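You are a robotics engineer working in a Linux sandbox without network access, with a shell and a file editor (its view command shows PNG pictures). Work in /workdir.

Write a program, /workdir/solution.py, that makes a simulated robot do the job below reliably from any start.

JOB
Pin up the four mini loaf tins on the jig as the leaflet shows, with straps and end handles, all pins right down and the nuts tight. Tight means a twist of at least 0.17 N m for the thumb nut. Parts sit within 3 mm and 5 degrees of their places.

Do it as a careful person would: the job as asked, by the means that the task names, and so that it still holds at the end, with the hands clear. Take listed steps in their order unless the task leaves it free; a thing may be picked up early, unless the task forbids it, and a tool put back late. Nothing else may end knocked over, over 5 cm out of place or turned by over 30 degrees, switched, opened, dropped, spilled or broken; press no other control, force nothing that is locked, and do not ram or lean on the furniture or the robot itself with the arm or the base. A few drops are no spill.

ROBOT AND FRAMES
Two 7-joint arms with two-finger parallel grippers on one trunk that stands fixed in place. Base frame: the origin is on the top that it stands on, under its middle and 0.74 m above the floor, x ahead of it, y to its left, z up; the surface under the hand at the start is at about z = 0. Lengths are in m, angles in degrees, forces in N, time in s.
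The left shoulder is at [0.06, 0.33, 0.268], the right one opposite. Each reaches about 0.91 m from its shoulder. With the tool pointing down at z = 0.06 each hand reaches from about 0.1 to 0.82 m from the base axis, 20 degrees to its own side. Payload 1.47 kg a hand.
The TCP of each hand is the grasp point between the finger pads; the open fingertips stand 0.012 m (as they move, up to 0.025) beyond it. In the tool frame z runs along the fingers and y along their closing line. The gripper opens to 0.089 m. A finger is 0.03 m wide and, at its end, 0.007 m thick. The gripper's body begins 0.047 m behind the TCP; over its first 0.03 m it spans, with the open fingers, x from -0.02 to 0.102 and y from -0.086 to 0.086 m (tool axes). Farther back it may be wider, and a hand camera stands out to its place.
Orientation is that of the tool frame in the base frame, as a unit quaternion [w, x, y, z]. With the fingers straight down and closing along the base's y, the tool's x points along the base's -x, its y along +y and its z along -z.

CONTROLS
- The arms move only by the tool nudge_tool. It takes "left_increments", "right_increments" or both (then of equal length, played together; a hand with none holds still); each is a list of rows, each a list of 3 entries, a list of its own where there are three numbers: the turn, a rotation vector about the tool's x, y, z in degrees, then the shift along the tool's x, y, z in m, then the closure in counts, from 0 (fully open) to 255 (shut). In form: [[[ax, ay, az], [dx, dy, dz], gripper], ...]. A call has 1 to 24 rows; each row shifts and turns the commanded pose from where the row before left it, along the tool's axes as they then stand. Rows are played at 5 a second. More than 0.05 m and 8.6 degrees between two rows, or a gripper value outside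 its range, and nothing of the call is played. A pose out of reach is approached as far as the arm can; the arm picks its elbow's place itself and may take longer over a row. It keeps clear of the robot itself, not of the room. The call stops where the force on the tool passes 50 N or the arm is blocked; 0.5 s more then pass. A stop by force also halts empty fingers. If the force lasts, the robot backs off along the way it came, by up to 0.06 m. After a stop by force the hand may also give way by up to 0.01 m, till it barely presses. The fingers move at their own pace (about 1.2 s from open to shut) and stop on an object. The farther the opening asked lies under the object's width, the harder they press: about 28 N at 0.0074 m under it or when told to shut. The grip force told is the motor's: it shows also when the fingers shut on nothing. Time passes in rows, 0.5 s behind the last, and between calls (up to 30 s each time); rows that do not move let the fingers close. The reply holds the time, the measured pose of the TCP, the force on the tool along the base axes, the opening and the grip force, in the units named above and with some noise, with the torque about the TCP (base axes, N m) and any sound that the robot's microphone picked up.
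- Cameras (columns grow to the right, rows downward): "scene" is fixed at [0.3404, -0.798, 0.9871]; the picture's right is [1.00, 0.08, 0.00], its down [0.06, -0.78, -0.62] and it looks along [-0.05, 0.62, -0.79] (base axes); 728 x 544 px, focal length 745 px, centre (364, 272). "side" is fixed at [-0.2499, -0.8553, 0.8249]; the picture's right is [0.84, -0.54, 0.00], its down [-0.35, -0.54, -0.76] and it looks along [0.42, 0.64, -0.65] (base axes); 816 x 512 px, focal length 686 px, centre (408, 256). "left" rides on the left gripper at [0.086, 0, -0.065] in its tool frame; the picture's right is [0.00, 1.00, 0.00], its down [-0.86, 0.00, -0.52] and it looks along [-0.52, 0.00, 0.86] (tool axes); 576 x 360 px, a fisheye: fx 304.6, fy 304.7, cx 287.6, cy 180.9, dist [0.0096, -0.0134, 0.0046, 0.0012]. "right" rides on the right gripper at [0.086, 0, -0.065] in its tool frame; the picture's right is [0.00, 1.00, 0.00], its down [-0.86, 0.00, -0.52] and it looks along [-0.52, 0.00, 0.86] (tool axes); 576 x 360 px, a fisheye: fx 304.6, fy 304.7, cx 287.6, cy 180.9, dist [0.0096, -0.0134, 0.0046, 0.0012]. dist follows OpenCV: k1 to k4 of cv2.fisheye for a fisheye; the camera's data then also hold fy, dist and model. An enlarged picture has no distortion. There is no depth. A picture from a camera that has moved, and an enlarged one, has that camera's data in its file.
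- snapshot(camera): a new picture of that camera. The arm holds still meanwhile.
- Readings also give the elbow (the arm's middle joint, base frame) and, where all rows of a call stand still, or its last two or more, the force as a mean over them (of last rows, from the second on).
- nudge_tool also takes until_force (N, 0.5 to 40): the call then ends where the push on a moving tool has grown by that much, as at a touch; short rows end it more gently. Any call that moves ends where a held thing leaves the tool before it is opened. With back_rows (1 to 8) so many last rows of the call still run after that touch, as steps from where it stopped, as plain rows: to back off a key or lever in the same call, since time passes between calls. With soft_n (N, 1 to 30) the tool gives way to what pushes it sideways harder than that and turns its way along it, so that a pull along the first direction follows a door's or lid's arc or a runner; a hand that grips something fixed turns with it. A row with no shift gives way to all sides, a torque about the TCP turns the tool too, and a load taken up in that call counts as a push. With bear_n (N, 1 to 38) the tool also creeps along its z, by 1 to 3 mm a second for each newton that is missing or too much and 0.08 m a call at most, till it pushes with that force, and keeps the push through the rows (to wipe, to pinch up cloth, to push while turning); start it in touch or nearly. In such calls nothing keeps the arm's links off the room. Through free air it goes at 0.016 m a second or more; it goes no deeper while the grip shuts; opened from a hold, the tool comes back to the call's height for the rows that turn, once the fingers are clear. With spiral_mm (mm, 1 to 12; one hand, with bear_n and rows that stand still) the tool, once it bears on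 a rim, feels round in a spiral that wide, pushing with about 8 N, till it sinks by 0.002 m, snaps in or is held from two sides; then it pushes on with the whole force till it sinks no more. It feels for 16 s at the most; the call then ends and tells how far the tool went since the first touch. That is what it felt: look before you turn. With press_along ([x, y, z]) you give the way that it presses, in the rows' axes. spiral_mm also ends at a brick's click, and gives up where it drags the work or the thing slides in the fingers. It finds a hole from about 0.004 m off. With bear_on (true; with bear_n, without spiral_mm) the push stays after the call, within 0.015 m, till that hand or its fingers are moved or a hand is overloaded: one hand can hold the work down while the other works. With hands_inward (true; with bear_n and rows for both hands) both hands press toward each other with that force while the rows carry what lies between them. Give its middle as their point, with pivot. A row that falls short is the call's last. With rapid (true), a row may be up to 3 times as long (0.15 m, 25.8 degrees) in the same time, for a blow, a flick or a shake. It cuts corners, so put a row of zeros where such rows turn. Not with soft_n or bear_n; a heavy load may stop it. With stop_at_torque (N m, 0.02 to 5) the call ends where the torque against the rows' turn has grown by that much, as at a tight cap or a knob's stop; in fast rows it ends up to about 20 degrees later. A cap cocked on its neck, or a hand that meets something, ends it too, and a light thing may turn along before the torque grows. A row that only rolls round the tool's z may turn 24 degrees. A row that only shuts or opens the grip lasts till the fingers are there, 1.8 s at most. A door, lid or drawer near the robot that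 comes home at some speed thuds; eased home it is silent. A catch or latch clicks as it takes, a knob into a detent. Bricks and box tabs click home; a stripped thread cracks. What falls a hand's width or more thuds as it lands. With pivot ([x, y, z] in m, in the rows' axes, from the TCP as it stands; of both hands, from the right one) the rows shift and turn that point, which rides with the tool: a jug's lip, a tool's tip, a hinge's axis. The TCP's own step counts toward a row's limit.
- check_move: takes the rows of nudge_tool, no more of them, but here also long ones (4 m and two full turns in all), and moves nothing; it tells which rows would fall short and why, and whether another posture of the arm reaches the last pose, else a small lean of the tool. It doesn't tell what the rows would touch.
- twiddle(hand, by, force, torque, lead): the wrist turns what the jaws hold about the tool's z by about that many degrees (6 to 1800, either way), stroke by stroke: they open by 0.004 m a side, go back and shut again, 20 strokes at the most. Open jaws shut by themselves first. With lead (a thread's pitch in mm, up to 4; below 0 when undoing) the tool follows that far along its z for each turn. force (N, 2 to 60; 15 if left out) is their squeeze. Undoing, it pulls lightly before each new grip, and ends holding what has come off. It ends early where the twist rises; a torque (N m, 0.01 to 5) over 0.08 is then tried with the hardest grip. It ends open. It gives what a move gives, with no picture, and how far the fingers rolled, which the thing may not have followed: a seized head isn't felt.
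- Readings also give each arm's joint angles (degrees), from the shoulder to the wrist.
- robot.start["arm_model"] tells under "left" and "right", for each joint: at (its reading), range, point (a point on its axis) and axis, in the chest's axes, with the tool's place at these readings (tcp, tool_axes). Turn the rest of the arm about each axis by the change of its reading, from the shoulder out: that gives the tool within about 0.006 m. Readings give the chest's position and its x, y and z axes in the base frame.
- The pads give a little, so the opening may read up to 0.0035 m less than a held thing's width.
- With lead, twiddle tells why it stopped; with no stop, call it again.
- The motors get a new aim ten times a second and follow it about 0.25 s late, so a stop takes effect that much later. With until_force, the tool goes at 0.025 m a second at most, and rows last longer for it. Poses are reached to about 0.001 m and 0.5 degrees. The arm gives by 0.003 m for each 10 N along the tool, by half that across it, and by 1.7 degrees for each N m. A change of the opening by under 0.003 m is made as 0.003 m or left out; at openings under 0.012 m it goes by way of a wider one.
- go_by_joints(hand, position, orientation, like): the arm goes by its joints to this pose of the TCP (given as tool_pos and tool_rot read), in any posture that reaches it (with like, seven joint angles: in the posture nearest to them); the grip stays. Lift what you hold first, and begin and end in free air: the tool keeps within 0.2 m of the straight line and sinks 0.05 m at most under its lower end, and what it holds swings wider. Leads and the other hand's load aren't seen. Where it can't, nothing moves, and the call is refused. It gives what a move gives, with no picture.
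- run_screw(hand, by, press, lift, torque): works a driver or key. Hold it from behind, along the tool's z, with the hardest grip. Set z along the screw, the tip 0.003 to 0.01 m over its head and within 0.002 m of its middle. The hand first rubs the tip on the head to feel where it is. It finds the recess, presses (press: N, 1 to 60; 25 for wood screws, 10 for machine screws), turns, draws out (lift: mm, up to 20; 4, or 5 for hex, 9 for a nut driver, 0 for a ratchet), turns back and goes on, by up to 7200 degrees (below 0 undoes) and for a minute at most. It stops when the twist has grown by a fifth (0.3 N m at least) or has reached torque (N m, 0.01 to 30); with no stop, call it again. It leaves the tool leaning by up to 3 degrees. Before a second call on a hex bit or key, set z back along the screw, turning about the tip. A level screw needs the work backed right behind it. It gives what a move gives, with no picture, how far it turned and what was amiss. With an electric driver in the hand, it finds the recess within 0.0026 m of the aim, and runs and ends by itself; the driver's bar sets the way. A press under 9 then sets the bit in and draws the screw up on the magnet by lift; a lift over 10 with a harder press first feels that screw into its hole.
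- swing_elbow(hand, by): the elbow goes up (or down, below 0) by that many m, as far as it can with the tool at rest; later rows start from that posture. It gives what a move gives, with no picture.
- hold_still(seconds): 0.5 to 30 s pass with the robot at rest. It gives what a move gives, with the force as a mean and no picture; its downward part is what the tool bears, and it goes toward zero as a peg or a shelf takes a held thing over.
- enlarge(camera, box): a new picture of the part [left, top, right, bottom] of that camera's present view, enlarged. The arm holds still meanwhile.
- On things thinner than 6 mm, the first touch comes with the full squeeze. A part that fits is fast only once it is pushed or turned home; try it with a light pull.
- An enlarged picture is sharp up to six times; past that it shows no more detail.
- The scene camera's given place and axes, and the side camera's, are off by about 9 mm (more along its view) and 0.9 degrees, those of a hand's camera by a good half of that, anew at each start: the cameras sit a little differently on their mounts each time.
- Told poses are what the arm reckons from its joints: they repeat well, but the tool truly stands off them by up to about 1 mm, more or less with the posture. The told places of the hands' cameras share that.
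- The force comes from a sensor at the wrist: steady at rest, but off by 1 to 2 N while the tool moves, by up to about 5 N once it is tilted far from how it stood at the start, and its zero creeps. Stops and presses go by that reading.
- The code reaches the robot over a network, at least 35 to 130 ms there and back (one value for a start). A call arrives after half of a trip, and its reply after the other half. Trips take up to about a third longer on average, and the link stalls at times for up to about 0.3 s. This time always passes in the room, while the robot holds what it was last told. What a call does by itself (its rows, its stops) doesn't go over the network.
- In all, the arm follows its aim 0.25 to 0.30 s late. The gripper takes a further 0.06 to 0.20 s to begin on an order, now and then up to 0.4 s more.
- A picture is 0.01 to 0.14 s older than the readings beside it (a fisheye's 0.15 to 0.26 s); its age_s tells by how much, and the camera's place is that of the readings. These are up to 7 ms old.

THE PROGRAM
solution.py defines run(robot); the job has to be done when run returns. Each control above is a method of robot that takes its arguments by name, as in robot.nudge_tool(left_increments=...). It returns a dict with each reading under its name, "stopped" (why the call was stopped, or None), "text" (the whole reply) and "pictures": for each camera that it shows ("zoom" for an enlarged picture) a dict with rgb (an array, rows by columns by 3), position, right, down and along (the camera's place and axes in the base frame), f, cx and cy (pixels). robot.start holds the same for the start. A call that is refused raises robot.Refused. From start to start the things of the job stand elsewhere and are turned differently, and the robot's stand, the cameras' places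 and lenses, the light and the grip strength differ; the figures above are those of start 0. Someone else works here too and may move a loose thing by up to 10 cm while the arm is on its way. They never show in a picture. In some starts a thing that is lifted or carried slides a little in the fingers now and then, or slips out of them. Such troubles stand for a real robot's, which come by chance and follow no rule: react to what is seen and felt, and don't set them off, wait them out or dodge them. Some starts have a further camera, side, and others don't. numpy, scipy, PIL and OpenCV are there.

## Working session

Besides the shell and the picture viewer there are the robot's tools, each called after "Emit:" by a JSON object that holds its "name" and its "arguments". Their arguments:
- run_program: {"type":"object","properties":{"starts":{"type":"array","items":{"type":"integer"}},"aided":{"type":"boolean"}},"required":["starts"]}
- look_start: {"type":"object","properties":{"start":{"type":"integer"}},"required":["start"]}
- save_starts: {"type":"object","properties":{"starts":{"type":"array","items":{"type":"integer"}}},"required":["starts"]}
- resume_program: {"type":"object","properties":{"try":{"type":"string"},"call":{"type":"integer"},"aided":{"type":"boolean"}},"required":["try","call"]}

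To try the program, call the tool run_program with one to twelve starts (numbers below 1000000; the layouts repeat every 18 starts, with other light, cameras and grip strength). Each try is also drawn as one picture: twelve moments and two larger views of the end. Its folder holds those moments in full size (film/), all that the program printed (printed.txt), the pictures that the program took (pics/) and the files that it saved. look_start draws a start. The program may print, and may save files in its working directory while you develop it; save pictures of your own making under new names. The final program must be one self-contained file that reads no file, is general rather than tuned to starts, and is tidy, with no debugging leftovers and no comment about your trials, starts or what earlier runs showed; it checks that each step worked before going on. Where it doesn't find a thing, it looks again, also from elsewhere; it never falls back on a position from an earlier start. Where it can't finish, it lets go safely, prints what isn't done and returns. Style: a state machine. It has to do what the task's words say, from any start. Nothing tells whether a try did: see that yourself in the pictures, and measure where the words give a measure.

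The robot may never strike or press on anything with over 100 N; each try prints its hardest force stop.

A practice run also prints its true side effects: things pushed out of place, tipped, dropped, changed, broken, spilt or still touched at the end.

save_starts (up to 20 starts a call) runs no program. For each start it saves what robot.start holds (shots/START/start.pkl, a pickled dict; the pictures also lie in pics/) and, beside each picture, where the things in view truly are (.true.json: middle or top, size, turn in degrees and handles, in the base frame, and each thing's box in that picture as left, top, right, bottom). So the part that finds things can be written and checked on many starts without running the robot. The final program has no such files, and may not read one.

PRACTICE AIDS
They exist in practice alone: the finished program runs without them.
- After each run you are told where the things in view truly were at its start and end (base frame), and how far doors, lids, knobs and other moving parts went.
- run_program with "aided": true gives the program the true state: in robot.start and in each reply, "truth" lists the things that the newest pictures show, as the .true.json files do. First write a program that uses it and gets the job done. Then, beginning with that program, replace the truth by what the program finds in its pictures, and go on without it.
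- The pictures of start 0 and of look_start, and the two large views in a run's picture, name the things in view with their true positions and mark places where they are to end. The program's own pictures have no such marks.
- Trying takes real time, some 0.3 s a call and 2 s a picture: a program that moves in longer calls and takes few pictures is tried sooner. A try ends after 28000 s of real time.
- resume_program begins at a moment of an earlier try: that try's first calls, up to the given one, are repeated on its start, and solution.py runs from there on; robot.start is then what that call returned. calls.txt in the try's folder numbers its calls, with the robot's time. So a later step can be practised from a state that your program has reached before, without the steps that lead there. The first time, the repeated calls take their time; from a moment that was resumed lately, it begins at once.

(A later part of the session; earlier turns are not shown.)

```bash
cd /workdir && cat src/55_bench.py src/57_plans.py
```

```text
# ---------------------------------------------------------------------------
# Keeping clear of the room
# ---------------------------------------------------------------------------

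SIDE_WALL = 0.55    # from the jig's middle, along it
# Low things round the jig as (least x, most x, least y, most y, top): its foot,
# the pins' block, the nuts' tray with its pegs, and the straps' rack.
FIXTURES = np.array([(-0.069, 0.069, -0.2, 0.2, 0.012), (-0.122, 0.041, -0.317, -0.238, 0.025),
                     (-0.122, 0.041, -0.372, -0.317, 0.004),
                     *((x - 0.003, x + 0.003, -0.359, -0.353, 0.012) for x in (-0.105, -0.062, -0.019, 0.024)),
                     (0.102, 0.182, -0.108, -0.092, 0.0142), (0.102, 0.182, 0.092, 0.108, 0.0142),
                     (0.137, 0.147, -0.1, 0.1, 0.008)])
WORK = (-0.055, 0.055, -0.195, 0.195)
# What a part may come to lie on, and the height of its top.
SUPPORTS = np.array([(-1, 1, -1, 1, 0.0), *FIXTURES[1:3], (0.102, 0.182, -0.19, 0.19, 0.0155),
                     (*WORK, 0.016), (*WORK, 0.06)])


def beside(boxes, x, y):
    """Level distances from points to boxes; below zero inside them."""
    boxes = np.atleast_2d(boxes)[:, :, None]
    return np.max([boxes[:, 0] - x, x - boxes[:, 1], boxes[:, 2] - y, y - boxes[:, 3]], 0)


def off(boxes, x, y, z):
    """Distances from points to boxes that stand on the bench; below zero inside them."""
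    apart = np.array([beside(boxes, x, y), z - np.atleast_2d(boxes)[:, 4:]])
    return np.hypot(*np.maximum(apart, 0)) + np.minimum(apart.max(0), 0)


def as_balls(points, radius=0.0):
    return np.c_[points, np.full(len(points), radius)]


def hand_balls(tool, opening):
    """Balls (x, y, z, radius) round the camera, the gripper's body and the wrist."""
    side = 0.025 + opening / 2
    balls = np.array([(0.086, 0, -0.065, 0.024), (0.05, 0, -0.1, 0.025), (-0.04, 0, -0.125, 0.036),
                      (0, side, -0.064, 0.018), (0, -side, -0.064, 0.018),
                      (0, 0, -0.11, 0.05), (0, 0, -0.2, 0.055), (0, 0, -0.3, 0.07)])
    return np.c_[apply(tool, balls[:, :3]), balls[:, 3]]


def finger_balls(tool, opening):
    points = [(x, side * (opening / 2 + 0.0035), fingertip_reach(opening) - back)
              for x in (-0.011, 0, 0.011) for side in (-1, 1) for back in (0.004, 0.016, 0.028)]
    return as_balls(apply(tool, points), 0.004)


class Bench:
    """What is known of the work place: the jig's pose, its filled seats and the loose parts."""

    levels = np.unique(SUPPORTS[:, 4])

    def __init__(self):
        self.jig = None
        self.filled = []
        self.loose = {kind: [] for kind, _ in STEPS}

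    def local(self, points):
        return apply(inverse(self.jig), points).T

    def on_jig(self, point):
        return beside(WORK, *self.local(point)[:2]).item() < 0

    def in_range(self, point):
        """Whether a point lies before the leaflet and the bowls."""
        x, y, _ = self.local(point)
        return -0.34 < x < (0.2 if abs(y) < 0.21 else 0.3) and -0.6 < y < SIDE_WALL

    def level_of(self, height):
        return self.levels[abs(self.levels - height).argmin()]

    def bears(self, points, level):
        """Whether there is something of this height under any of the points."""
        x, y, _ = self.local(points)
        free = (beside(FIXTURES[FIXTURES[:, 4] > level + 0.002], x, y) > -0.002).all(0)
        return (free & (beside(SUPPORTS[SUPPORTS[:, 4] == level], x, y) < 0.003)).any()

    def clearance(self, balls):
        """Least distance between balls and the jig, the bench, the leaflet
        behind the straps, the bowls beside it and the two walls."""
        x, y, z = self.local(balls[:, :3])
        distances = [off((*WORK, 0.08), x, y, z)[0],
                     z,
                     np.max([0.865 * (0.195 + 0.58 * z - x), abs(y) - 0.215, z - 0.265], 0),
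                     np.max([0.26 - x, z - 0.06], 0),
                     0.385 - x,
                     SIDE_WALL - y]
        return (np.min(distances, 0) - balls[:, 3]).min()

    def elbow_room(self, balls, part, level):
        """Least distance between balls and the low things that stand higher
        than a level, the loose parts among them, but for one."""
        x, y, z = self.local(balls[:, :3])
        boxes = FIXTURES[FIXTURES[:, 4] > level + 0.002]
        if not self.on_jig(part[:3, 3]):
            boxes = np.vstack([boxes, (*WORK, 0.08)])
        distances = list(off(boxes, x, y, z))
        distances += [kind.distance(apply(inverse(place), balls[:, :3]))
                      for kind, places in self.loose.items() for place in places if place is not part]
        return (np.min(distances, 0) - balls[:, 3]).min() if distances else 1.0

    def note(self, kind, places):
        """Takes in new sightings of loose parts, in place of older ones."""
        for place in places:
            self.forget(kind, place)
            self.loose[kind].append(place)

    def forget(self, kind, place):
        self.loose[kind] = [other for other in self.loose[kind] if not kind.overlap(other, place)]

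    def route(self, hand, start, goal, opening):
        """Stops from one pose to another, as low as the things on the bench allow."""
        for height in (0.16, 0.21, 0.28):
            ends = [at_height(end, max(end[2, 3], height)) for end in (start, goal)]
            way = hand.path(ends[1:], 0.04, 15, ends[0])
            if self.clearance(np.vstack([hand_balls(tool, opening) for tool in way])) > 0.008:
                break
        return [*ends, goal]

    def carrying_routes(self, hand, kind, start, goal, held):
        """Ways to bring a held part over a goal, the safest first: low, and beside
        the jig rather than over it, so that a part which slips comes to no harm."""
        end = inverse(self.jig) @ goal
        x, y, _ = self.local((start @ held)[:3, 3])
        goal_x, goal_y, _ = end[:3, 3]
        low = max([kind.cruise] + [kind.highest(place) + 0.008 for place in self.loose[kind]])
        high = max(0.095, kind.lowest(end) + kind.depth + 0.019)
        last = high if self.on_jig(goal[:3, 3]) else low
        lane = 0.095 + abs(apply(end, kind.hull)[:, 0] - goal_x).max()
        entry = np.sign(y) * np.clip(abs(y), 0.21 + np.hypot(*kind.half), 0.3) if abs(y) > 0.2 else y
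        lanes = sorted((-lane, lane), key=lambda side: abs(side - goal_x) + 0.2 * abs(side - x))
        plans = [[(goal_x, goal_y, low)],
                 *([(side, entry, low), (side, goal_y, low), (side, goal_y, last), (goal_x, goal_y, last)]
                   for side in lanes),
                 *([(x, y, height), (goal_x, goal_y, height)] for height in (high, 0.14))]
        for plan in plans:
            stops = [self.jig @ shifted(end, px - goal_x, py - goal_y, pz - kind.lowest(end)) @ inverse(held)
                     for px, py, pz in plan]
            load = np.vstack([apply(tool @ held, kind.hull) for tool in hand.path(stops, 0.02, 10, start)])
            if plan[0][2] >= high or self.clearance(as_balls(load)) > 0.007:
                yield stops + [shifted(goal, z=kind.depth + 0.008) @ inverse(held)]

    def passable(self, hand, stops, opening):
        """Whether hand and arm get through the stops without touching the room."""
        tools = hand.path(stops, 0.06, 15)
        postures = hand.arm.follow(hand.read("joint angles"), tools)
        for track, margin in (([hand_balls(tool, opening) for tool in tools], 0.003),
                              ([hand.arm.balls(angles) for angles in postures], 0.012)):
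            room = [self.clearance(balls) for balls in track]
            if min(room) < min(margin, room[0] - 0.002):
                return False
        # A tightly folded arm swings its elbow out, which needs room.
        folded = np.maximum(-62 - postures[:, 1], postures[:, 3] - 178)
        cramped = self.local((*hand.shoulder, 0))[1] > SIDE_WALL - 0.42
        if cramped and folded.max() > max(folded[0], 0):
            return False
        return hand.reaches(stops)


def strain(hand, tool):
    """A cost that grows as a pose nears the limits of the arm or the robot's own feet."""
    wrist = tool @ pose(WRIST)
    radius = hand.radius(wrist)
    feet = np.array([hand.shoulder * (1, side) for side in (-1, 1)] + [(0, 0)])
    near = np.linalg.norm(feet - tool[:2, 3], axis=1).min()
    inward = -tool[:2, 2] @ (wrist[:2, 3] - hand.shoulder) / radius
    return (25 * max(0.25 - radius, 0) + 25 * max(radius - 0.66, 0) + 15 * max(0.18 - near, 0)
            + 6 * max(inward - 0.35, 0) + (hand.twist(tool) / 180) ** 4)


def viewpoints(hand, target, distance):
    """Tool poses whose camera looks at a target, as (cost, pose), the handiest first."""
    found = []
    for turn in range(-135, 136, 45):
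        for tilt in (0, 15):
            axes = fingers_down((0, 0, 0), hand.heading(flat(*target)) + turn, tilt)
            tool = pose(target - apply(axes @ CAMERA_MOUNT, (0, -0.1 * distance, distance))) @ axes
            cramped = 10 * max(0.33 - hand.radius(tool @ pose(WRIST)), 0)
            found.append((strain(hand, tool) + cramped + abs(turn) / 400 - tilt / 100, tool))
    return sorted(found, key=lambda entry: entry[0])


# ---------------------------------------------------------------------------
# Choosing how to move a part
# ---------------------------------------------------------------------------

# Open places on the bench, from the jig, where a part may be laid by.
LAY_BYS = [(0, 0.3), (0.11, 0.3), (-0.11, 0.3), (0, 0.4), (0.11, 0.4),
           (-0.15, 0.1), (-0.15, -0.08), (0.17, -0.3)]
MOST_COST = 9


@dataclass
class Errand:
    """One way to move a part."""
    cost: float
    hand: Hand
    part: np.ndarray
    grip: np.ndarray        # the tool's pose in the part's frame
    goals: list             # where it may go, the handiest first

    @property
    def pick(self):
        return self.part @ self.grip


class Planner:
    """Rates the ways to bring the loose parts of one kind to one seat."""

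    def __init__(self, bench, hands, kind, seat):
        self.bench, self.hands, self.kind, self.seat = bench, hands, kind, seat
        self.misses = []    # tool poses that have been tried in vain

    def awkwardness(self, hand, tools, opening, part):
        """The cost of working at a part with the tool in these poses."""
        body = np.vstack([hand_balls(tool, opening) for tool in tools])
        fingers = np.vstack([finger_balls(tool, opening) for tool in tools])
        room = min(self.bench.clearance(body),
                   self.bench.elbow_room(np.vstack([body, fingers]), part, self.kind.footing(part)))
        if room < 0.001:
            return np.inf
        repeats = sum(gap(miss, tools[0]) < 0.008 and np.linalg.norm(turn_of(inverse(miss) @ tools[0])) < 12
                      for miss in self.misses)
        return strain(hand, tools[0]) + 100 * max(0.012 - room, 0) + 4 * repeats

    def picks(self, hand, part, source):
        """(cost, pose of the part, grip) for each way to take a part that is now at `source`."""
        for effort, frame, grip in self.kind.grips(part, self.kind.footing(part)):
            cost = effort + self.awkwardness(hand, [frame @ grip], self.kind.opening, source)
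            if cost < MOST_COST:
                yield cost, frame, grip

    def errands(self, hand, part, goals, source):
        """The ways to bring a part to one of the goals, which are (cost, pose) pairs."""
        kind = self.kind
        goals = [(cost, goal @ flat(0, 0, 0, spin)) for cost, goal in goals
                 for spin in range(0, 360, kind.period if goal[2, 2] > 0.95 else 180)]
        for cost, frame, grip in self.picks(hand, part, source):
            ends, twist = [], hand.twist(frame @ grip)
            for extra, goal in goals:
                put = goal @ grip
                swung = kind is STRAP and abs(wrap(yaw_of(goal) - yaw_of(part))) > 90
                if (put[2, 2] < 0 and lean_of(put) < (46 if kind is PIN else 31) and not swung
                        and self.bench.clearance(hand_balls(put, kind.opening)) > 0.004):
                    ends.append((extra + strain(hand, put) + abs(hand.twist(put) - twist) / 400
                                 + lean_of(put) / 60 + max(lean_of(put) - 30, 0) / 10, goal))
            if ends:
                ends.sort(key=lambda end: end[0])
                yield Errand(cost + ends[0][0], hand, frame, grip, [goal for _, goal in ends[:3]])

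    def onward(self, part, source):
        """The ways to the seat from a pose."""
        return [errand for hand in self.hands
                for errand in self.errands(hand, part, [(0, hand.jig @ self.seat)], source)]

    def to_seat(self):
        """Errands straight to the seat: what lies in the way on the jig goes first, then the nearest."""
        errands = []
        for part in self.bench.loose[self.kind]:
            for errand in self.onward(part, part):
                errand.cost += 4 * gap(part, self.bench.jig @ self.seat) - 3 * self.bench.on_jig(part[:3, 3])
                errands.append(errand)
        return errands

    def to_lay_by(self):
        """Errands that lay a part by in the open, so that it can be taken afresh.
        One that stands on its head is leant over until it topples."""
        kind, bench, errands = self.kind, self.bench, []
        lying = 0 if isinstance(kind, Flat) else kind.lying
        for part in bench.loose[kind]:
            rated = []
            for (x, y), yaw in product(LAY_BYS, range(0, 360, 30)):
                place, release = (bench.jig @ flat(x, y, 0, yaw) @ kind.on_table(lean)
                                  for lean in (lying, 110 if part[2, 2] < -0.95 else lying))
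                if bench.elbow_room(as_balls(apply(place, kind.hull)), part, 0) > 0.025:
                    rated += [(errand, release) for errand in best_of(self.onward(place, part), 1)]
            rated.sort(key=lambda entry: entry[0].cost)
            goals = list(islice(((errand.cost - rated[0][0].cost, release) for errand, release in rated[:30]
                                 if self.way_in(errand, kind.opening)), 8))
            errands += [errand for hand in self.hands for errand in self.errands(hand, part, goals, part)]
        return errands

    def drags(self):
        """Errands that slide a part, under the shut fingertips, to where it can be taken."""
        kind, bench, errands = self.kind, self.bench, []
        for part in bench.loose[kind]:
            hull, level, rated = apply(part, kind.hull), kind.footing(part), []
            least = min(bench.elbow_room(as_balls(hull), part, level), 0.003) - 0.002
            for angle in range(0, 360, 15):
                for length in (0.025, 0.05, 0.08, 0.11):
                    way = apply(flat(0, 0, 0, yaw_of(bench.jig) + angle), (length, 0, 0))
                    track = np.vstack([hull + share * way for share in np.linspace(0, 1, 12)])
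                    goal = shifted(part, *way)
                    if (bench.elbow_room(as_balls(track), part, level) < least
                            or not bench.in_range(goal[:3, 3]) or not bench.bears(hull + way, bench.level_of(level))):
                        break
                    costs = [cost for hand in self.hands for cost, _, _ in self.picks(hand, goal, part)]
                    rated.append((min(costs, default=MOST_COST) + 8 * length, way))
            for extra, way in sorted(rated, key=lambda entry: entry[0])[:6]:
                top = (*kind.centre(part)[:2] - 0.4 * kind.half[1] * way[:2] / np.linalg.norm(way), hull[:, 2].max())
                for hand, facing, tilt in product(self.hands, range(0, 360, 30), (0, 20, -20)):
                    tool = fingers_down(top, facing, tilt) @ pose((0.014 * np.sign(tilt), 0, -FINGERTIP))
                    cost = self.awkwardness(hand, [shifted(tool, *share * way) for share in (0, 0.3, 0.6, 1)], 0, part)
                    errands.append(Errand((extra + cost) / 2 + abs(tilt) / 60, hand, part,
                                          inverse(part) @ tool, [shifted(part, *way)]))
        return errands

    def way_in(self, errand, opening):
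        """Stops to where the fingers point at an errand's part, if the arm gets on to it."""
        hand = errand.hand
        stops = self.bench.route(hand, hand.aim, errand.pick @ pose((0, 0, -self.kind.hover)), opening)
        return stops if self.bench.passable(hand, stops + [errand.pick], opening) else None


def best_of(errands, count):
    return sorted((errand for errand in errands if errand.cost < MOST_COST),
                  key=lambda errand: errand.cost)[:count]
```

```bash
cd /workdir && cat src/60_job.py; cat w/build.sh w/devtail.py
```

```text
# ---------------------------------------------------------------------------
# The job, as a state machine: each state is a method that returns the next.
# ---------------------------------------------------------------------------

# Calibration views: turn from the arm's heading, tilt, height, place along the jig.
CALIBRATION_VIEWS = [(130, 0, 0.14, 0), (45, 0, 0.13, 0.08), (-45, 0, 0.14, -0.08),
                     (-130, 0, 0.13, 0), (-90, 25, 0.16, 0.06), (-30, 0, 0.19, -0.05)]
# Places on the bench, from the jig, that a search looks at.
LOOKOUTS = [(0.03, 0.32), (-0.16, 0.2), (-0.15, 0.42), (0.14, 0.42), (0.14, 0), (-0.14, -0.03),
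            (-0.04, -0.3), (0.15, -0.3), (-0.18, -0.24), (0.03, -0.46)]
MOST_SETBACKS = 16      # for one part
MOST_RETRIES = 2        # with one grip, or with a part that has been set in


class Job:
    def __init__(self, robot):
        self.robot = robot
        self.hands = [Hand(robot, side) for side in ("left", "right")]
        self.hand = None
        self.bench = Bench()
        self.spills = {kind: [] for kind, _ in STEPS}   # where parts went astray
        self.setbacks, self.lookouts, self.retries = [], [], 0
        self.kind = self.planner = self.errand = None
        self.goal = None        # where the part in hand goes
        self.held = None        # its pose in the tool's frame
        self.to_seat = False    # whether the goal is its seat
        self.set_in = False     # whether it has been let go there
        self.tight = False

    def run(self):
        state = self.find_jig
        while state:
            try:
                state = state()
            except (Setback, self.robot.Refused) as trouble:
                self.setbacks.append(str(trouble))
                state = self.recover if len(self.setbacks) < MOST_SETBACKS else self.give_up

    # -- getting about -------------------------------------------------------

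    def park(self, hand):
        """Takes a hand up and out of the other's way."""
        if hand.side == "left":
            goal = fingers_down((*(hand.shoulder + (0.32, -0.03)), 0.6), 0)
        else:
            goal = fingers_down((*(hand.shoulder + (0.25, -0.24)), 0.42), -45)
        hand.raise_elbow()
        hand.move(at_height(hand.aim, max(hand.aim[2, 3], 0.16)), goal)

    def use(self, hand):
        if hand is not self.hand:
            self.hand = self.hands[1 - self.hands.index(hand)]
            self.park(self.hand)
            self.hand = hand
        if hand.jig is not None:
            self.bench.jig = hand.jig
        hand.raise_elbow()

    def able_hands(self):
        return [hand for hand in self.hands if hand.jig is not None]

    def travel(self, goal):
        """Goes to a pose over the top of things, if there is a way."""
        hand, opening = self.hand, self.hand.read("width")
        stops = self.bench.route(hand, hand.aim, goal, opening)
        if not self.bench.passable(hand, stops, opening):
            return False
        hand.move(*stops, settle=2)
        return True

    def look_at(self, target, distance, skip=0):
        """A wide picture of a place on the bench, or None if no hand gets there."""
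        choices = {hand: viewpoints(hand, target, distance) for hand in self.able_hands()}
        for hand in sorted(choices, key=lambda h: choices[h][0][0] + 0.5 * (h is not self.hand)):
            self.use(hand)
            hand.open_to(OPEN)
            for _, tool in choices[hand][skip:skip + 8]:
                if self.bench.clearance(hand_balls(tool, OPEN)) > 0.02 and self.travel(tool):
                    return hand.snapshot()
        return None

    def closer(self, place, reach):
        """An enlarged picture of a part and its surroundings."""
        points = apply(place, self.kind.hull)
        return self.hand.look(np.vstack([points + (x, y, 0) for x in (-reach, reach) for y in (-reach, reach)]))

    def back_off(self):
        hand = self.hand
        hand.adopt()
        if hand.aim[2, 3] < 0.15:
            hand.move(hand.aim @ pose((0, 0, -0.04)), step=0.015)

    # -- states: getting ready -----------------------------------------------

    def find_jig(self):
        self.use(self.hands[0])
        hand = self.hand
        start = min(self.robot.start["left_tool_pos"][1], 0.45)
        views = [(start, 0), (start - 0.15, -30), (start, 40), (start - 0.3, 0)]
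        for y, facing in np.roll(views, -len(self.setbacks), 0):
            hand.move(fingers_down((0.4, y, 0.36), facing, 12), settle=1)
            jig, match = spot_jig(hand.snapshot())
            if match > 0.5:
                self.bench.jig = jig
                return self.calibrate
        raise Setback("the jig was not found")

    def calibrate(self):
        """Each hand that works at the jig learns its camera's mount from the formers' holes."""
        for hand in self.hands:
            if hand.jig is None and hand.radius(self.bench.jig) < 0.55:
                self.use(hand)
                self.calibrate_hand(hand)
        if not self.able_hands():
            raise Setback("the jig is out of reach")
        return self.next_step

    def calibrate_hand(self, hand):
        jig, shots, misfit = self.bench.jig, [], None
        way_round = 1 if hand.twist_now() > 0 else -1
        for turn, tilt, height, y in CALIBRATION_VIEWS:
            axes = fingers_down((0, 0, 0), hand.heading(jig) + way_round * turn, tilt)
            if self.travel(pose(apply(jig, (0, y, FORMER_TOP)) - apply(axes, (0, 0, height - FORMER_TOP))) @ axes):
                view = hand.look(apply(jig, FORMER_HOLES), 30)
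                sightings = sight_former_holes(view, jig, 0.024 if len(shots) < 2 else 0.008)
                if len(sightings) >= 3:
                    shots.append((view, sightings))
                    hand.mount, jig, misfit = solve_mount(shots, at_height(jig, 0))
        if len(shots) < 4 or misfit > 0.0007:
            hand.mount = CAMERA_MOUNT
            raise Setback(f"the {hand.side} camera did not make out the formers' holes")
        hand.jig = self.bench.jig = jig

    # -- states: fetching a part ---------------------------------------------

    def next_step(self):
        if len(self.bench.filled) == len(STEPS):
            return self.retreat
        self.kind, seat = STEPS[len(self.bench.filled)]
        self.planner = Planner(self.bench, self.able_hands(), self.kind, seat)
        self.setbacks, self.set_in = [], False
        self.begin_search()
        return self.approach if self.bench.loose[self.kind] else self.search

    def begin_search(self):
        spills = self.spills[self.kind][::-1]
        middle = spills[0] if spills else self.kind.supply
        others = sorted(LOOKOUTS, key=lambda place: np.linalg.norm(np.subtract(place, middle)))
        self.lookouts = [(place, skip) for skip in (0, 3, 6) for place in spills[:3] + others]

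    def lose(self, place):
        """Notes that a part has gone astray near a pose."""
        self.bench.forget(self.kind, place)
        self.spills[self.kind].append(self.bench.local(place[:3, 3])[:2])
        self.held, self.set_in = None, False
        self.begin_search()

    def search(self):
        """Looks from one place after another until a part is seen."""
        kind = self.kind
        if not self.lookouts:
            self.setbacks.append(f"no {kind.name} was found that can be taken")
            return self.give_up
        place, skip = self.lookouts.pop(0)
        if skip and not self.spills[kind]:
            self.spills[kind].append(kind.supply)
        view = self.look_at(apply(self.bench.jig, (*place, 0.02)), 0.34 if isinstance(kind, Flat) else 0.23, skip)
        if view is None:
            return self.search
        self.bench.note(kind, spot(view, kind, self.bench, self.closer if self.spills[kind] else None))
        return self.approach if self.bench.loose[kind] else self.search

    def lifted(self, errand):
        """The tool's pose with an errand's part raised to where it is carried."""
        return shifted(errand.pick, z=max(self.kind.cruise - self.kind.lowest(errand.part), 0.015))

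    def try_out(self, errands, opening):
        """Takes a hand to the start of one errand after another, the handiest first."""
        choices = {hand: best for hand in self.able_hands()
                   if (best := best_of([errand for errand in errands if errand.hand is hand], 40))}
        for hand in sorted(choices, key=lambda h: choices[h][0].cost + 0.4 * (h is not self.hand)):
            self.use(hand)
            for errand in choices[hand]:
                if way_in := self.planner.way_in(errand, opening):
                    self.errand = errand
                    hand.closure = hand.counts(opening)
                    self.planner.misses.append(errand.pick)
                    hand.move(*way_in, settle=2)
                    self.planner.misses.pop()
                    yield errand

    def approach(self):
        """Points the fingers at a part that can be taken to the seat, or else to a lay-by."""
        kind, bench = self.kind, self.bench
        for self.to_seat, plan in ((True, self.planner.to_seat), (False, self.planner.to_lay_by)):
            for errand in self.try_out(plan(), kind.opening):
                hand, lift = errand.hand, self.lifted(errand)
                for self.goal in errand.goals:
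                    if any(bench.passable(hand, [errand.pick, lift, *route, self.goal @ errand.grip], kind.opening)
                           for route in bench.carrying_routes(hand, kind, lift, self.goal, inverse(errand.grip))):
                        return self.examine
        return self.drag

    def look_again(self):
        """Measures the errand's part anew; returns whether it was much as expected."""
        kind, bench, errand = self.kind, self.bench, self.errand
        view, astray = self.closer(errand.part, 0.01), bool(self.spills[kind])
        starts = [errand.part]
        if astray:
            starts += resting_poses(view, kind, kind.centre(errand.part), yaw_of(errand.part), bench, True)
        found, score = pin_down(view, kind, starts, 0.01, astray)
        if score < 0.58:
            self.lose(errand.part)
            raise Setback(f"the {kind.name} was no longer where it had been seen")
        bench.forget(kind, errand.part)
        bench.note(kind, [found])
        spin = bearing(errand.part[:3, 1] @ found[:3, :3]) - 90
        if isinstance(kind, Flat) or abs(found[2, 2]) < 0.95:
            spin = 180 * round(spin / 180) * (kind.period < 360)
        found = found @ flat(0, 0, 0, spin)
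        change = inverse(errand.part) @ found
        if np.linalg.norm(turn_of(change)) > 12:
            raise Setback(f"the {kind.name} lay otherwise than it had seemed")
        errand.part = found
        return np.linalg.norm(change[:3, 3]) < 0.005 and np.linalg.norm(turn_of(change)) < 4

    def examine(self):
        """A last look at the part, which may have been moved."""
        for _ in range(3):
            if self.look_again():
                break
            self.hand.move(self.errand.pick @ pose((0, 0, -self.kind.hover)), settle=2)
        self.hand.move(self.errand.pick @ pose((0, 0, -0.6 * self.kind.hover)))
        return self.grasp

    def grasp(self):
        kind, hand, errand = self.kind, self.hand, self.errand
        self.planner.misses.append(errand.pick)
        if hand.feel(errand.pick, 5, 0.005) > (0.004 if self.spills[kind] else 0.002):
            self.lose(errand.part)
            raise Setback(f"the fingers met something on the way to the {kind.name}")
        hand.shut()
        if not hand.holds(kind.width):
            self.lose(errand.part)
            raise Setback(f"the fingers did not close on the {kind.name}")
        self.planner.misses.pop()
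        self.bench.forget(kind, errand.part)
        self.held, self.retries = inverse(hand.measured()) @ errand.part, 0
        hand.move(self.lifted(errand), step=0.012)
        return self.carry

    def drag(self):
        """Slides a part that the fingers cannot get round to where they can."""
        kind, bench = self.kind, self.bench
        for errand in self.try_out(self.planner.drags(), 0.004):
            hand, way = errand.hand, (errand.goals[0] - errand.part)[:3, 3]
            if bench.passable(hand, [errand.pick, shifted(errand.pick, *way)], 0.004):
                self.look_again()
                self.planner.misses.append(errand.pick)
                hand.move(shifted(errand.pick, z=0.015))
                hand.feel(shifted(errand.pick, z=-0.006), 3, 0.002)
                bench.forget(kind, errand.part)
                self.lose(shifted(errand.part, *way))
                hand.bear(5, 5, hand.path([shifted(hand.aim, *way)], 0.006, 8))
                hand.move(shifted(hand.aim, z=0.03), step=0.01)
                raise Setback(f"the {kind.name} lay where it could not be gripped")
        bench.loose[kind] = []
        return self.search

    # -- states: setting it in -----------------------------------------------

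    def tool_for(self, goal, above=0.0):
        return shifted(goal, z=above) @ inverse(self.held)

    def carry(self):
        kind, hand = self.kind, self.hand
        for route in self.bench.carrying_routes(hand, kind, hand.aim, self.goal, self.held):
            if self.bench.passable(hand, route, kind.width):
                hand.move(*route, step=0.03, settle=2)
                return self.align if self.to_seat else self.lay_by
        raise Setback(f"there was no way to carry the {kind.name}")

    def set_down(self):
        """Lowers the held part until it touches, and lets go."""
        hand, place = self.hand, self.hand.aim @ self.held
        hand.feel(shifted(hand.aim, z=-self.kind.lowest(place) - 0.01), 3, 0.0025)
        self.lose(place)
        hand.open_to(max(self.kind.opening, hand.read("width") + 0.008))

    def lay_by(self):
        self.set_down()
        raise Setback(f"the {self.kind.name} had to be gripped afresh")

    def align(self):
        """Measures the part in the fingers and brings it exactly over its seat."""
        kind, hand = self.kind, self.hand
        for _ in range(3):
            if not hand.holds(kind.width):
                raise Setback(f"the {kind.name} slipped")
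            expected = hand.measured() @ self.held
            view = hand.look(np.vstack([apply(expected, kind.hull), self.goal[:3, 3]]), 25)
            found, score = in_grip(view, kind, expected)
            if score < 0.45:
                raise Setback(f"the {kind.name} was not made out between the fingers")
            self.held = inverse(view.tool) @ found
            if isinstance(kind, Round):
                self.goal = sight_socket(view, kind, self.goal)
            over = self.tool_for(self.goal, kind.depth + 0.008)
            small = np.linalg.norm((over - hand.aim)[:3, 3]) < 0.004
            hand.move(over, step=0.01, settle=0 if small else 2)
            if small:
                break
        return self.insert

    def insert(self):
        kind, hand = self.kind, self.hand
        home = self.tool_for(self.goal)
        slack = 0.004 if lean_of(home) < 32 else 0.009      # slanting fingers touch down first

        def stuck():
            return hand.measured()[2, 3] - home[2, 3] > slack

        hand.move(shifted(home, z=kind.depth + 0.004), step=0.01)
        hand.feel(shifted(home, z=-0.002), 4, 0.0025)
        if stuck():
            hand.bear(8, 10)
        if stuck():
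            hand.bear(12 if kind is PIN else 8, 2, spiral_mm=3.5)
        if stuck() or not hand.holds(kind.width):
            raise Setback(f"the {kind.name} did not go onto its seat")
        hand.open_to(kind.width + 0.013)
        self.held, self.set_in, self.tight, self.retries = None, True, False, 0
        return self.tighten if kind is NUT else self.check

    def tighten(self):
        """Runs the nut down with the fingers upright over the stud."""
        hand = self.hand
        hand.open_to(NUT.opening)
        height = self.goal[2, 3] + 0.044
        for _ in range(7):
            hand.move(fingers_down((*self.goal[:2, 3], height), yaw_of(hand.aim)), step=0.01)
            self.tight = hand.twiddle(NUT_TORQUE)
            if self.tight:
                return self.check
            height = max(hand.aim[2, 3], self.goal[2, 3] + 0.045 - NUT_TRAVEL)
        raise Setback("the thumb nut did not get tight")

    def check(self):
        """Looks whether a flat part sits in its place; feels whether a pin or a nut is down."""
        kind, hand = self.kind, self.hand
        hand.move(shifted(hand.aim, z=kind.hover), step=0.02, settle=2)
        if isinstance(kind, Flat):
            found, score = pin_down(self.closer(self.goal, 0.005), kind, [self.goal], 0.005)
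            if score < 0.35 or gap(found, self.goal) > 0.003:
                raise Setback(f"the {kind.name} was not seen in its place")
        else:
            proud = self.touch_top(shifted(self.goal, z=kind.top - NUT_TRAVEL * (kind is NUT)))
            if proud < -0.004:
                self.lose(self.goal)
                raise Setback(f"the {kind.name} was not felt in its place")
            if kind is NUT and not self.tight:
                return self.tighten
            if proud > 0.0015:
                self.tight = False
                if kind is PIN and self.retries == MOST_RETRIES:
                    self.lose(self.goal)
                    self.bench.note(kind, [shifted(self.goal, z=proud)])
                raise Setback(f"the {kind.name} was not right down")
        self.bench.filled.append(STEPS[len(self.bench.filled)])
        return self.next_step

    def touch_top(self, top):
        """Presses on a seated part with shut fingers; returns how far it stands proud."""
        hand = self.hand
        hand.closure = hand.counts(0.004)
        tool = fingers_down(top[:3, 3] + (0, 0, fingertip_reach(0.004)), yaw_of(hand.aim))
        hand.move(shifted(tool, z=0.025), settle=3)
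        hand.move(shifted(tool, z=0.011), step=0.01)
        hand.feel(shifted(tool, z=-0.006), 6 + 6 * self.retries, 0.002)
        proud = hand.measured()[2, 3] - tool[2, 3]
        hand.move(shifted(tool, z=0.02), step=0.01)
        return proud

    # -- states: trouble and the end -----------------------------------------

    def recover(self):
        """Finds out where the part is now, and goes on from there."""
        kind, hand = self.kind, self.hand
        if kind is None:
            self.back_off()
            return self.find_jig
        self.retries += 1
        if self.held is not None:
            hand.shut()
            place = hand.measured() @ self.held
            if not hand.is_empty():
                if self.retries > 2 * MOST_RETRIES:
                    return self.lay_by
                if self.retries > MOST_RETRIES or not hand.holds(kind.width):
                    self.goal, self.to_seat = self.errand.part, False
                hand.move(shifted(hand.aim, z=0.015), step=0.01)
                return self.carry
            self.lose(place)
            self.set_in, self.tight, self.retries = self.to_seat and gap(place, self.goal) < 0.008, False, 1
        if hand.read("width") < kind.opening - 0.003:
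            hand.open_to(kind.opening)
        self.back_off()
        if self.set_in and self.retries > MOST_RETRIES:
            self.lose(self.goal)
        return self.check if self.set_in else self.search

    def give_up(self):
        left = Counter(kind.name for kind, _ in STEPS[len(self.bench.filled):])
        print(f"Stopped because {self.setbacks[-1]}. Not done:",
              ", ".join(f"{count} x {name}" for name, count in left.items()))
        return self.retreat

    def retreat(self):
        """Lets go of whatever is held and takes the hand clear."""
        hand = self.hand
        for action in (lambda: self.held is None or hand.is_empty() or self.set_down(),
                       self.back_off, lambda: self.park(hand), lambda: hand.open_to(OPEN)):
            try:
                action()
            except (Setback, self.robot.Refused) as trouble:
                print(f"While getting clear, {trouble}.")
        return None


def run(robot):
    Job(robot).run()
#!/bin/bash
cd /workdir
cat src/*.py > solution.py
if [ "$1" != final ]; then
  echo "STATES='find_jig calibrate next_step search approach examine grasp drag carry lay_by align insert tighten check recover give_up retreat'.split()" >> solution.py
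  cat w/devtail.py >> solution.py
  [ -n "$2" ] && echo "$2" >> solution.py
fi
python3 -c "import solution" && wc -l solution.py

import pickle, time, sys, traceback
np.set_printoptions(precision=4,suppress=True,linewidth=200)
BUDGET=2700; CALLS=2200
class LogRobot:
    def __init__(s,r):
        s.r=r; s.start=r.start; s.Refused=r.Refused; s.log=[('start',{},s.strip(r.start),time.time())]; s.t=0; s.truth=[]
    def strip(s,d):
        d=dict(d); d['pictures']={k:{a:(b if a!='rgb' else cv2.imencode('.png',b)[1]) for a,b in p.items()} for k,p in d.get('pictures',{}).items()}; return d
    def __getattr__(s,n):
        def f(**k):
            if time.time()-s.log[0][3]>BUDGET or len(s.log)>CALLS: raise RuntimeError('!!!! out of practice time')
            try: d=getattr(s.r,n)(**k)
            except s.Refused as e: print('      REFUSED',n,e); raise
            s.log.append((n,k,s.strip(d),time.time())); s.t=d.get('t',s.t)
            if d.get('pictures'): s.truth=d.get('truth') or []
            side='left' if 'left_increments' in k or k.get('hand')=='left' else 'right'
            extra=[a+':'+str(v) for a,v in d.items() if not any(a.startswith(x) for x in ('left_','right_','chest','text','truth','pictures','stopped')) and a!='t' and 'joints allow' not in a]
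            if n in('nudge_tool','twiddle') and (d.get('stopped') or extra or n=='twiddle'):
                print('      #%d'%(len(s.log)-1),n,{a:v for a,v in k.items() if 'incr' not in a and a!='press_along'},d.get(side+'_tool_pos'),'F',d.get(side+'_wrist_force'),'w',d.get(side+'_width'),str(d.get('stopped'))[:110],extra or '')
            return d
        return f
    def save(s): pickle.dump(s.log,open('log.pkl','wb'))
NAMES={'tin':'mini loaf tin','strap':'flat strap','pin':'tack pin','end handle':'end handle','thumb nut':'thumb nut'}
def near_truth(kind,p):
    T=[o for o in ROBOT.truth if o.get('name')==NAMES[kind.name] and 'centre' in o]
    if not T: return ''
    c=apply(p,{'tin':(0,0,.021),'strap':(0,0,.00125),'pin':(0,0,0),'end handle':(0,.003,.0085)}.get(kind.name,(0,0,0)))
    o=min(T,key=lambda o:np.linalg.norm(o['centre']-c))
    return 'err %s tilt %s'%(np.round((c-o['centre'])*1000,1),o['tilt'])
def desc(kind,p): return '(%.3f %.3f z%.0f l%.0f y%.0f)'%(*apply(inverse(JOB.bench.jig),kind.centre(p))[:2],1000*kind.footing(p),np.degrees(np.arccos(np.clip(p[2,2],-1,1))),yaw_of(p) if abs(p[2,2])>.8 else bearing(-p[:3,2]))
def traced(name,show):
    old=globals()[name]
    def new(*a,**k):
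        r=old(*a,**k); print('      #%d'%(len(ROBOT.log)-1),name,show(r,*a)); return r
    globals()[name]=new
def traced_method(cls,name,show):
    old=getattr(cls,name)
    def new(*a,**k):
        r=old(*a,**k); print('      #%d'%(len(ROBOT.log)-1),name,show(r,*a)); return r
    setattr(cls,name,new)
def state(name):
    old=getattr(Job,name)
    def new(self):
        global JOB
        JOB=self; ex=''
        n=len(self.bench.filled)
        if name=='next_step':
            pickle.dump({h.side:(h.mount,h.jig) for h in self.hands},open('cal.pkl','wb'))
            if n<len(STEPS): ex='======== %d %s %s'%(n,STEPS[n][0].name,STEPS[n][1][:2,3])
        if name=='recover' or name=='give_up': ex='!!!!!!!! '+self.setbacks[-1]
        if name=='grasp': g=self.errand.pick; q=self.goal@self.errand.grip; ex='%s part %s facing %.0f lean %.0f cost %.2f -> %s %.0f %.0f %s'%(self.hand.side,desc(self.kind,self.errand.part),yaw_of(g),lean_of(g)*np.sign(g[2,0]),self.errand.cost,'seat' if self.to_seat else 'LAYBY %s'%np.round(self.bench.local(self.goal[:3,3]),2),yaw_of(q),lean_of(q)*np.sign(q[2,0]),near_truth(self.kind,self.errand.part))
        if name=='carry': ex='w %.4f f %.1f'%(self.hand.read('width'),self.hand.read('grip_force'))
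        if name=='check': ex=str(self.hand.read('tool_pos'))
        if name not in('examine','insert','align'): print('%6.1f #%d %s %s'%(ROBOT.t,len(ROBOT.log)-1,name,ex))
        sys.stdout.flush()
        return old(self)
    setattr(Job,name,new)
traced('spot',lambda r,v,kind,*a:' '.join(desc(kind,p) for p in r))
traced('in_grip',lambda r,v,kind,e:'%.2f d %s %s %s'%(r[1],np.round((inverse(e)@r[0])[:3,3]*1000,1),np.round(turn_of(inverse(e)@r[0]),1),near_truth(kind,r[0])))
traced('sight_socket',lambda r,v,kind,s:np.round((r-s)[:2,3]*1000,1))
_pd=pin_down
def pin_down(view,kind,starts,reach,loose=False):
    r=_pd(view,kind,starts,reach,loose)
    if sys._getframe(1).f_code.co_name in('look_again','check'):
        d=inverse(starts[0])@r[0]; print('      #%d'%(len(ROBOT.log)-1),'look %.2f d %s %s %s'%(r[1],np.round((r[0]-starts[0])[:3,3]*1000,1),desc(kind,r[0]) if loose else '',near_truth(kind,r[0])))
    return r
for _m in('to_seat','to_lay_by','drags'): traced_method(Planner,_m,lambda r,*a:'%d errands %s'%(len(r),[(e.hand.side[0],round(float(e.cost),1)) for e in best_of(r,3)]))
_passable=Bench.passable
def passable(self,hand,stops,opening):
    n=len(ROBOT.log); r=_passable(self,hand,stops,opening)
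    if not r: print('         no way (%s)'%('room' if n==len(ROBOT.log) else 'arm'),sys._getframe(1).f_code.co_name,hand.side[0],np.round(stops[-1][:3,3],2),'f%.0f l%.0f'%(yaw_of(stops[-1]),lean_of(stops[-1])*np.sign(stops[-1][2,0])))
    return r
Bench.passable=passable
traced_method(Job,'touch_top',lambda r,*a:round(r*1000,1))
traced_method(Job,'calibrate_hand',lambda r,s,h:(h.side,h.jig[:3,3],round(yaw_of(h.jig),2)))
import inspect as _i
for _n,_f in list(vars(Job).items()):
    if callable(_f) and _n in STATES: state(_n)
_run=run
def run(robot):
    global ROBOT
    ROBOT=robot=LogRobot(robot)
    sys.stdout=open('out.txt','w')
    try: _run(robot)
    except Exception: traceback.print_exc(file=sys.stdout)
    finally:
        print('END t',robot.t); robot.save(); sys.stdout.close(); sys.stdout=sys.__stdout__
        L=open('out.txt').read().split('\n'); print('\n'.join([l for l in L if '!!!!' in l or 'Stopped' in l or 'Error' in l or 'END' in l][-8:]))
```

```bash
cd /workdir && cat w/lib.py && ls runs | tail -30 && grep -v "no way" runs/015_start12/out.txt | cut -c1-220 | head -90
```

```text
import glob,pickle,sys
for f in sorted(glob.glob('/workdir/src/*.py')): exec(compile(open(f).read(),f,'exec'),globals())
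sys.path.insert(0,'/workdir/w')
from rd import load,save
np.set_printoptions(precision=4,suppress=True,linewidth=200)
def toolview(pic,reading,side,mount):
    axes=np.eye(4); axes[:3,:3]=np.stack([pic['right'],pic['down'],pic['along']],-1)
    return View(pic,pose(reading[side+'_tool_pos'],turn_of(axes@inverse(CAMERA_MOUNT))),mount,reading[side+"_width"])
def frames(log):
    reading=log[0][2]
    for i,(n,k,d,_) in enumerate(log):
        if 'left_tool_pos' in d: reading=d
        if n in('snapshot','enlarge') and k['camera'] in('left','right'):
            yield i,n,k['camera'],list(d['pictures'].values())[0],reading,d.get('truth')
def draw(view,items,scale=1):
    im=cv2.resize(view.lens['rgb'],None,fx=scale,fy=scale,interpolation=cv2.INTER_CUBIC)
    for outline,place,text,col in items:
        px=(view.pixels(apply(place,outline[:,:3]))+0.5)*scale-0.5
        for p in px:
            if np.all(np.abs(p)<5000): cv2.circle(im,tuple(int(round(v*16)) for v in p),14,col,-1,cv2.LINE_AA,4)
        c=px.mean(0)
        if text and np.all(np.abs(c)<5000): cv2.putText(im,text,tuple(int(v) for v in c),0,0.45,col,1,cv2.LINE_AA)
    return im
def sheet(name,ims,cols):
    h=max(i.shape[0] for i in ims); w=max(i.shape[1] for i in ims)
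    W=np.zeros((h*(-(-len(ims)//cols)),w*cols,3),np.uint8)
    for k,i in enumerate(ims): W[k//cols*h:k//cols*h+i.shape[0],k%cols*w:k%cols*w+i.shape[1]]=i
    save(name,W)
def run_views(r):
    L=load('/workdir/runs/%s/log.pkl'%r); cal=pickle.load(open('/workdir/runs/%s/cal.pkl'%r,'rb'))
    return {f[0]:(toolview(f[3],f[4],f[2],cal[f[2]][0]),cal[f[2]][1],f[5],f[4][f[2]+'_width'],f[1]) for f in frames(L)}
def ortho(view,jig,x0,x1,y0,y1,z,res=0.0005):
    y,x=np.meshgrid(np.arange(y1,y0,-res),np.arange(x1,x0,-res))
    px=view.pixels(apply(jig,np.stack([x,y,0*x+z],-1))).astype(np.float32)
    im=cv2.remap(view.lens['rgb'],px,None,cv2.INTER_CUBIC); im=np.clip(255*(im/255.)**0.7,0,255).astype(np.uint8)
    for g in np.arange(np.ceil(x0/.02)*.02,x1,.02):
        r=int(round((x1-g)/res)); im[r:r+1,::4]=(0,255,255); cv2.putText(im,'%d'%round(g*1000),(0,r),0,.35,(255,255,0))
    for g in np.arange(np.ceil(y0/.02)*.02,y1,.02):
        c=int(round((y1-g)/res)); im[::4,c:c+1]=(0,255,255); cv2.putText(im,'%d'%round(g*1000),(c,10),0,.35,(255,255,0))
    cv2.putText(im,'z=%g eye %s'%(z,np.round(apply(inverse(jig),view.eye),2)),(30,im.shape[0]-5),0,.45,(255,255,255))
    return im
011_start5
012_start0
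012_start1
012_start11
012_start2
012_start5
013_start0
013_start14
013_start16
013_start17
013_start3
013_start4
013_start5
013_start9
014_start10
014_start11
014_start18
014_start2
014_start35
014_start6
014_start7
014_start8
015_start1
015_start11
015_start12
015_start13
015_start15
015_start2
015_start6
015_start7
   0.0 #0 find_jig 
  13.4 #5 calibrate 
  41.8 #24 recover !!!!!!!! the left camera did not make out the formers' holes
  41.8 #24 find_jig 
  45.4 #27 calibrate 
  73.1 #46 recover !!!!!!!! the left camera did not make out the formers' holes
  73.1 #46 find_jig 
  81.1 #51 calibrate 
      #70 calibrate_hand ('left', array([0.2999, 0.2499, 0.0007]), np.float64(0.06))
 107.6 #70 next_step ======== 0 tin [ 0.    -0.117]
 107.6 #70 search 
      #73 spot (0.010 0.287 z-0 l0 y-195) (-0.010 0.470 z-0 l0 y13) (-0.137 0.254 z-0 l0 y-209)
 111.5 #73 approach 
      #73 to_seat 70 errands [('l', 1.9), ('l', 2.1), ('l', 2.4)]
      #77 look 0.95 d [-0.4 -0.7  0. ]  
 116.8 #78 grasp left part (0.010 0.287 z0 l0 y-195) facing -15 lean -0 cost 1.86 -> seat 0 0 
 122.9 #81 carry w 0.0500 f 25.6
      #85 in_grip 0.96 d [-0.5  0.1  0.7] [-0.1  0.2 -0.2] 
      #88 nudge_tool {'until_force': 4} [0.3004, 0.1323, 0.0632] F [0.2, 0.1, 0.2] w 0.05 stopped in row 19 (left hand): the force on the tool changed by as much as was asked; the commanded pose now l 
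 137.8 #89 check [0.3003, 0.1325, 0.0631]
      #91 look 0.97 d [-0.1 -0.7 -0. ]  
 139.7 #91 next_step ======== 1 tin [ 0.    -0.039]
 139.7 #91 approach 
      #91 to_seat 40 errands [('l', 2.7), ('l', 2.9), ('l', 3.0)]
      #95 look 0.94 d [-0.4 -0.2 -0. ]  
 146.8 #96 grasp left part (-0.138 0.254 z-0 l0 y-209) facing 151 lean 0 cost 2.72 -> seat 0 0 
 152.9 #99 carry w 0.0500 f 26.2
      #103 in_grip 0.96 d [0.3 0.4 0.7] [-0.5 -0.2 -0.2] 
      #106 nudge_tool {'until_force': 4} [0.2993, 0.2111, 0.0636] F [-0.3, 0.3, 1.2] w 0.05 stopped in row 19 (left hand): the force on the tool changed by as much as was asked; the commanded pose now l 
 170.1 #107 check [0.2993, 0.211, 0.0635]
      #109 look 0.97 d [-0.5  0.3 -0. ]  
 171.9 #109 next_step ======== 2 tin [0.    0.039]
 171.9 #109 approach 
      #109 to_seat 16 errands [('l', 2.8), ('l', 3.1), ('l', 3.3)]
      #119 look 0.91 d [-0.7 -1.  -0. ]  
      #120 nudge_tool {} [0.2912, 0.7213, 0.1075] F [0.0, -0.5, -0.3] w 0.0681 stopped in row 1 (left hand): the force on the tool passed its limit at 50 N (the readings are from after the  ['stops so far:1, the hardest 
 186.4 #120 recover !!!!!!!! the left arm did not get there (stopped in row 1 (left hand): the force on the tool passed its limit at 50 N (the readings are from after the stop); the commanded pose is now the measured one
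      #121 nudge_tool {} [0.2908, 0.7209, 0.1489] F [-0.1, -1.3, 0.5] w 0.0681 None ['stops so far:1, the hardest at 50 N']
 187.7 #121 search 
      #122 nudge_tool {} [0.291, 0.715, 0.1431] F [1.1, -10.0, -5.6] w 0.0866 None ['stops so far:1, the hardest at 50 N']
      #124 nudge_tool {} [0.375, 0.6093, 0.2642] F [0.0, 0.0, 0.1] w 0.0888 None ['stops so far:1, the hardest at 50 N']
      #125 nudge_tool {} [0.375, 0.6093, 0.2645] F [-0.1, 0.1, 0.0] w 0.0888 None ['stops so far:1, the hardest at 50 N']
      #126 spot (-0.011 0.469 z-0 l0 y12)
 195.7 #126 approach 
      #126 to_seat 16 errands [('l', 2.7), ('l', 3.0), ('l', 3.2)]
      #129 nudge_tool {} [0.2895, 0.7207, 0.1327] F [-0.2, -0.4, -0.1] w 0.0681 stopped in row 11 (left hand): the force on the tool passed its limit at 50 N (the readings are from after the ['stops so far:2, the hardest
 200.6 #129 recover !!!!!!!! the left arm did not get there (stopped in row 11 (left hand): the force on the tool passed its limit at 50 N (the readings are from after the stop); the commanded pose is now the measured on
      #130 nudge_tool {} [0.2899, 0.7203, 0.1729] F [0.1, 0.0, -0.2] w 0.0681 None ['stops so far:2, the hardest at 50 N']
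 201.8 #130 search 
      #131 nudge_tool {} [0.2904, 0.7144, 0.1675] F [0.2, -10.9, -6.2] w 0.0866 None ['stops so far:2, the hardest at 50 N']
      #133 nudge_tool {} [0.1729, 0.5003, 0.2645] F [0.1, 0.2, -0.1] w 0.0888 None ['stops so far:2, the hardest at 50 N']
      #134 spot (-0.212 0.385 z0 l0 y47)
 205.6 #134 approach 
      #134 to_seat 40 errands [('l', 1.9), ('l', 2.2), ('l', 2.5)]
      #137 nudge_tool {} [0.0874, 0.635, 0.1168] F [0.0, 0.0, 0.1] w 0.0681 None ['stops so far:2, the hardest at 50 N']
      #140 look 0.91 d [-0.9  0.2  0. ]  
      #141 nudge_tool {} [0.0862, 0.6353, 0.0888] F [0.0, -0.1, 0.0] w 0.0681 None ['stops so far:2, the hardest at 50 N']
 211.6 #141 grasp left part (-0.213 0.385 z0 l0 y47) facing 47 lean -0 cost 1.91 -> seat 0 0 
      #142 nudge_tool {'until_force': 5} [0.0866, 0.6353, 0.0461] F [0.2, -0.1, 0.1] w 0.0681 None ['stops so far:2, the hardest at 50 N']
      #143 nudge_tool {} [0.0866, 0.6354, 0.0463] F [0.0, -0.2, 0.3] w 0.05 None ['stops so far:2, the hardest at 50 N']
      #144 nudge_tool {} [0.0862, 0.6349, 0.0961] F [0.0, 0.1, -0.7] w 0.05 None ['stops so far:2, the hardest at 50 N']
 217.7 #144 carry w 0.0500 f 26.3
      #147 nudge_tool {} [0.4464, 0.2896, 0.1426] F [0.1, -0.1, -0.7] w 0.05 None ['stops so far:2, the hardest at 50 N']
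      #148 nudge_tool {} [0.3002, 0.29, 0.114] F [0.1, 0.0, -0.7] w 0.05 None ['stops so far:2, the hardest at 50 N']
      #149 in_grip 0.94 d [0.7 0.2 0.6] [-0.3 -0.3  0. ] 
      #150 nudge_tool {} [0.2993, 0.2891, 0.1124] F [0.2, 0.0, -0.5] w 0.05 None ['stops so far:2, the hardest at 50 N']
      #151 nudge_tool {} [0.2998, 0.2887, 0.1091] F [0.1, -0.1, -0.6] w 0.05 None ['stops so far:2, the hardest at 50 N']
      #152 nudge_tool {'until_force': 4} [0.3003, 0.2891, 0.0646] F [0.0, 0.0, 0.4] w 0.0496 stopped in row 19 (left hand): the force on the tool changed by as much as was asked; the commanded pose now l ['stops so far:2
      #153 nudge_tool {} [0.3003, 0.2891, 0.0646] F [0.2, 0.0, -0.1] w 0.0629 None ['stops so far:2, the hardest at 50 N']
 233.5 #153 check [0.3003, 0.2891, 0.0646]
      #154 nudge_tool {} [0.2998, 0.289, 0.1348] F [-0.1, 0.0, -0.2] w 0.0629 None ['stops so far:2, the hardest at 50 N']
      #155 look 0.95 d [-0.2 -0.1 -0. ]  
 235.3 #155 next_step ======== 3 tin [0.    0.117]
 235.3 #155 approach 
      #155 to_seat 16 errands [('l', 2.4), ('l', 2.8), ('l', 2.9)]
      #157 nudge_tool {} [0.2882, 0.7197, 0.116] F [0.1, -0.1, -0.1] w 0.0677 None ['stops so far:2, the hardest at 50 N']
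      #160 look 0.89 d [0.1 0.6 0. ]  
      #161 nudge_tool {} [0.2885, 0.7197, 0.0882] F [0.1, -0.3, -0.1] w 0.0681 None ['stops so far:2, the hardest at 50 N']
 242.1 #161 grasp left part (-0.010 0.470 z0 l0 y12) facing 12 lean -0 cost 2.37 -> seat 0 0 
      #162 nudge_tool {'until_force': 5} [0.289, 0.7201, 0.0456] F [0.0, 0.0, 0.0] w 0.0677 None ['stops so far:2, the hardest at 50 N']
      #163 nudge_tool {} [0.2886, 0.7202, 0.0456] F [-0.1, 0.1, 0.1] w 0.0 None ['stops so far:2, the hardest at 50 N']
 246.3 #163 recover !!!!!!!! the fingers did not close on the tin
      #164 nudge_tool {} [0.2886, 0.7202, 0.0455] F [0.2, 0.0, 0.0] w 0.0684 None ['stops so far:2, the hardest at 50 N']
      #165 nudge_tool {} [0.2884, 0.7193, 0.0853] F [0.0, -0.1, -0.3] w 0.0684 None ['stops so far:2, the hardest at 50 N']
 249.4 #165 search 
      #167 nudge_tool {} [0.2885, 0.7146, 0.0816] F [0.7, -7.2, -3.8] w 0.0869 None ['stops so far:2, the hardest at 50 N']
 252.0 #167 search 
      #169 nudge_tool {} [0.2028, 0.7006, 0.2647] F [0.0, -0.1, 0.1] w 0.0884 None ['stops so far:2, the hardest at 50 N']
      #177 spot (-0.096 0.482 z0 l0 y19)
 254.9 #177 approach 
```

```bash
cd /workdir && ls runs/015_start12 runs/015_start12/film && ls shots | head -30 && cat runs/015_start12/printed.txt | tail -30 | cut -c1-300
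```

```text
runs/015_start12:
cal.pkl
calls.txt
film
film.png
log.pkl
out.txt
pics
printed.txt
solution.py

runs/015_start12/film:
00_0s.png
01_43s.png
02_81s.png
03_146s.png
04_212s.png
05_297s.png
06_408s.png
07_559s.png
08_724s.png
09_891s.png
10_1044s.png
11_1166s.png
0
1
10
11
12
13
14
15
16
17
2
3
4
5
6
7
8
9
1100.1 #1216 recover !!!!!!!! the pin was not made out between the fingers
1109.7 #1222 recover !!!!!!!! the pin had to be gripped afresh
1141.2 #1256 recover !!!!!!!! the pin was not made out between the fingers
1145.0 #1261 recover !!!!!!!! the pin was not made out between the fingers
1149.0 #1266 recover !!!!!!!! the pin was not made out between the fingers
1158.7 #1272 give_up !!!!!!!! the pin had to be gripped afresh
Stopped because the pin had to be gripped afresh. Not done: 8 x pin, 2 x end handle, 4 x thumb nut
END t 1165.6
```

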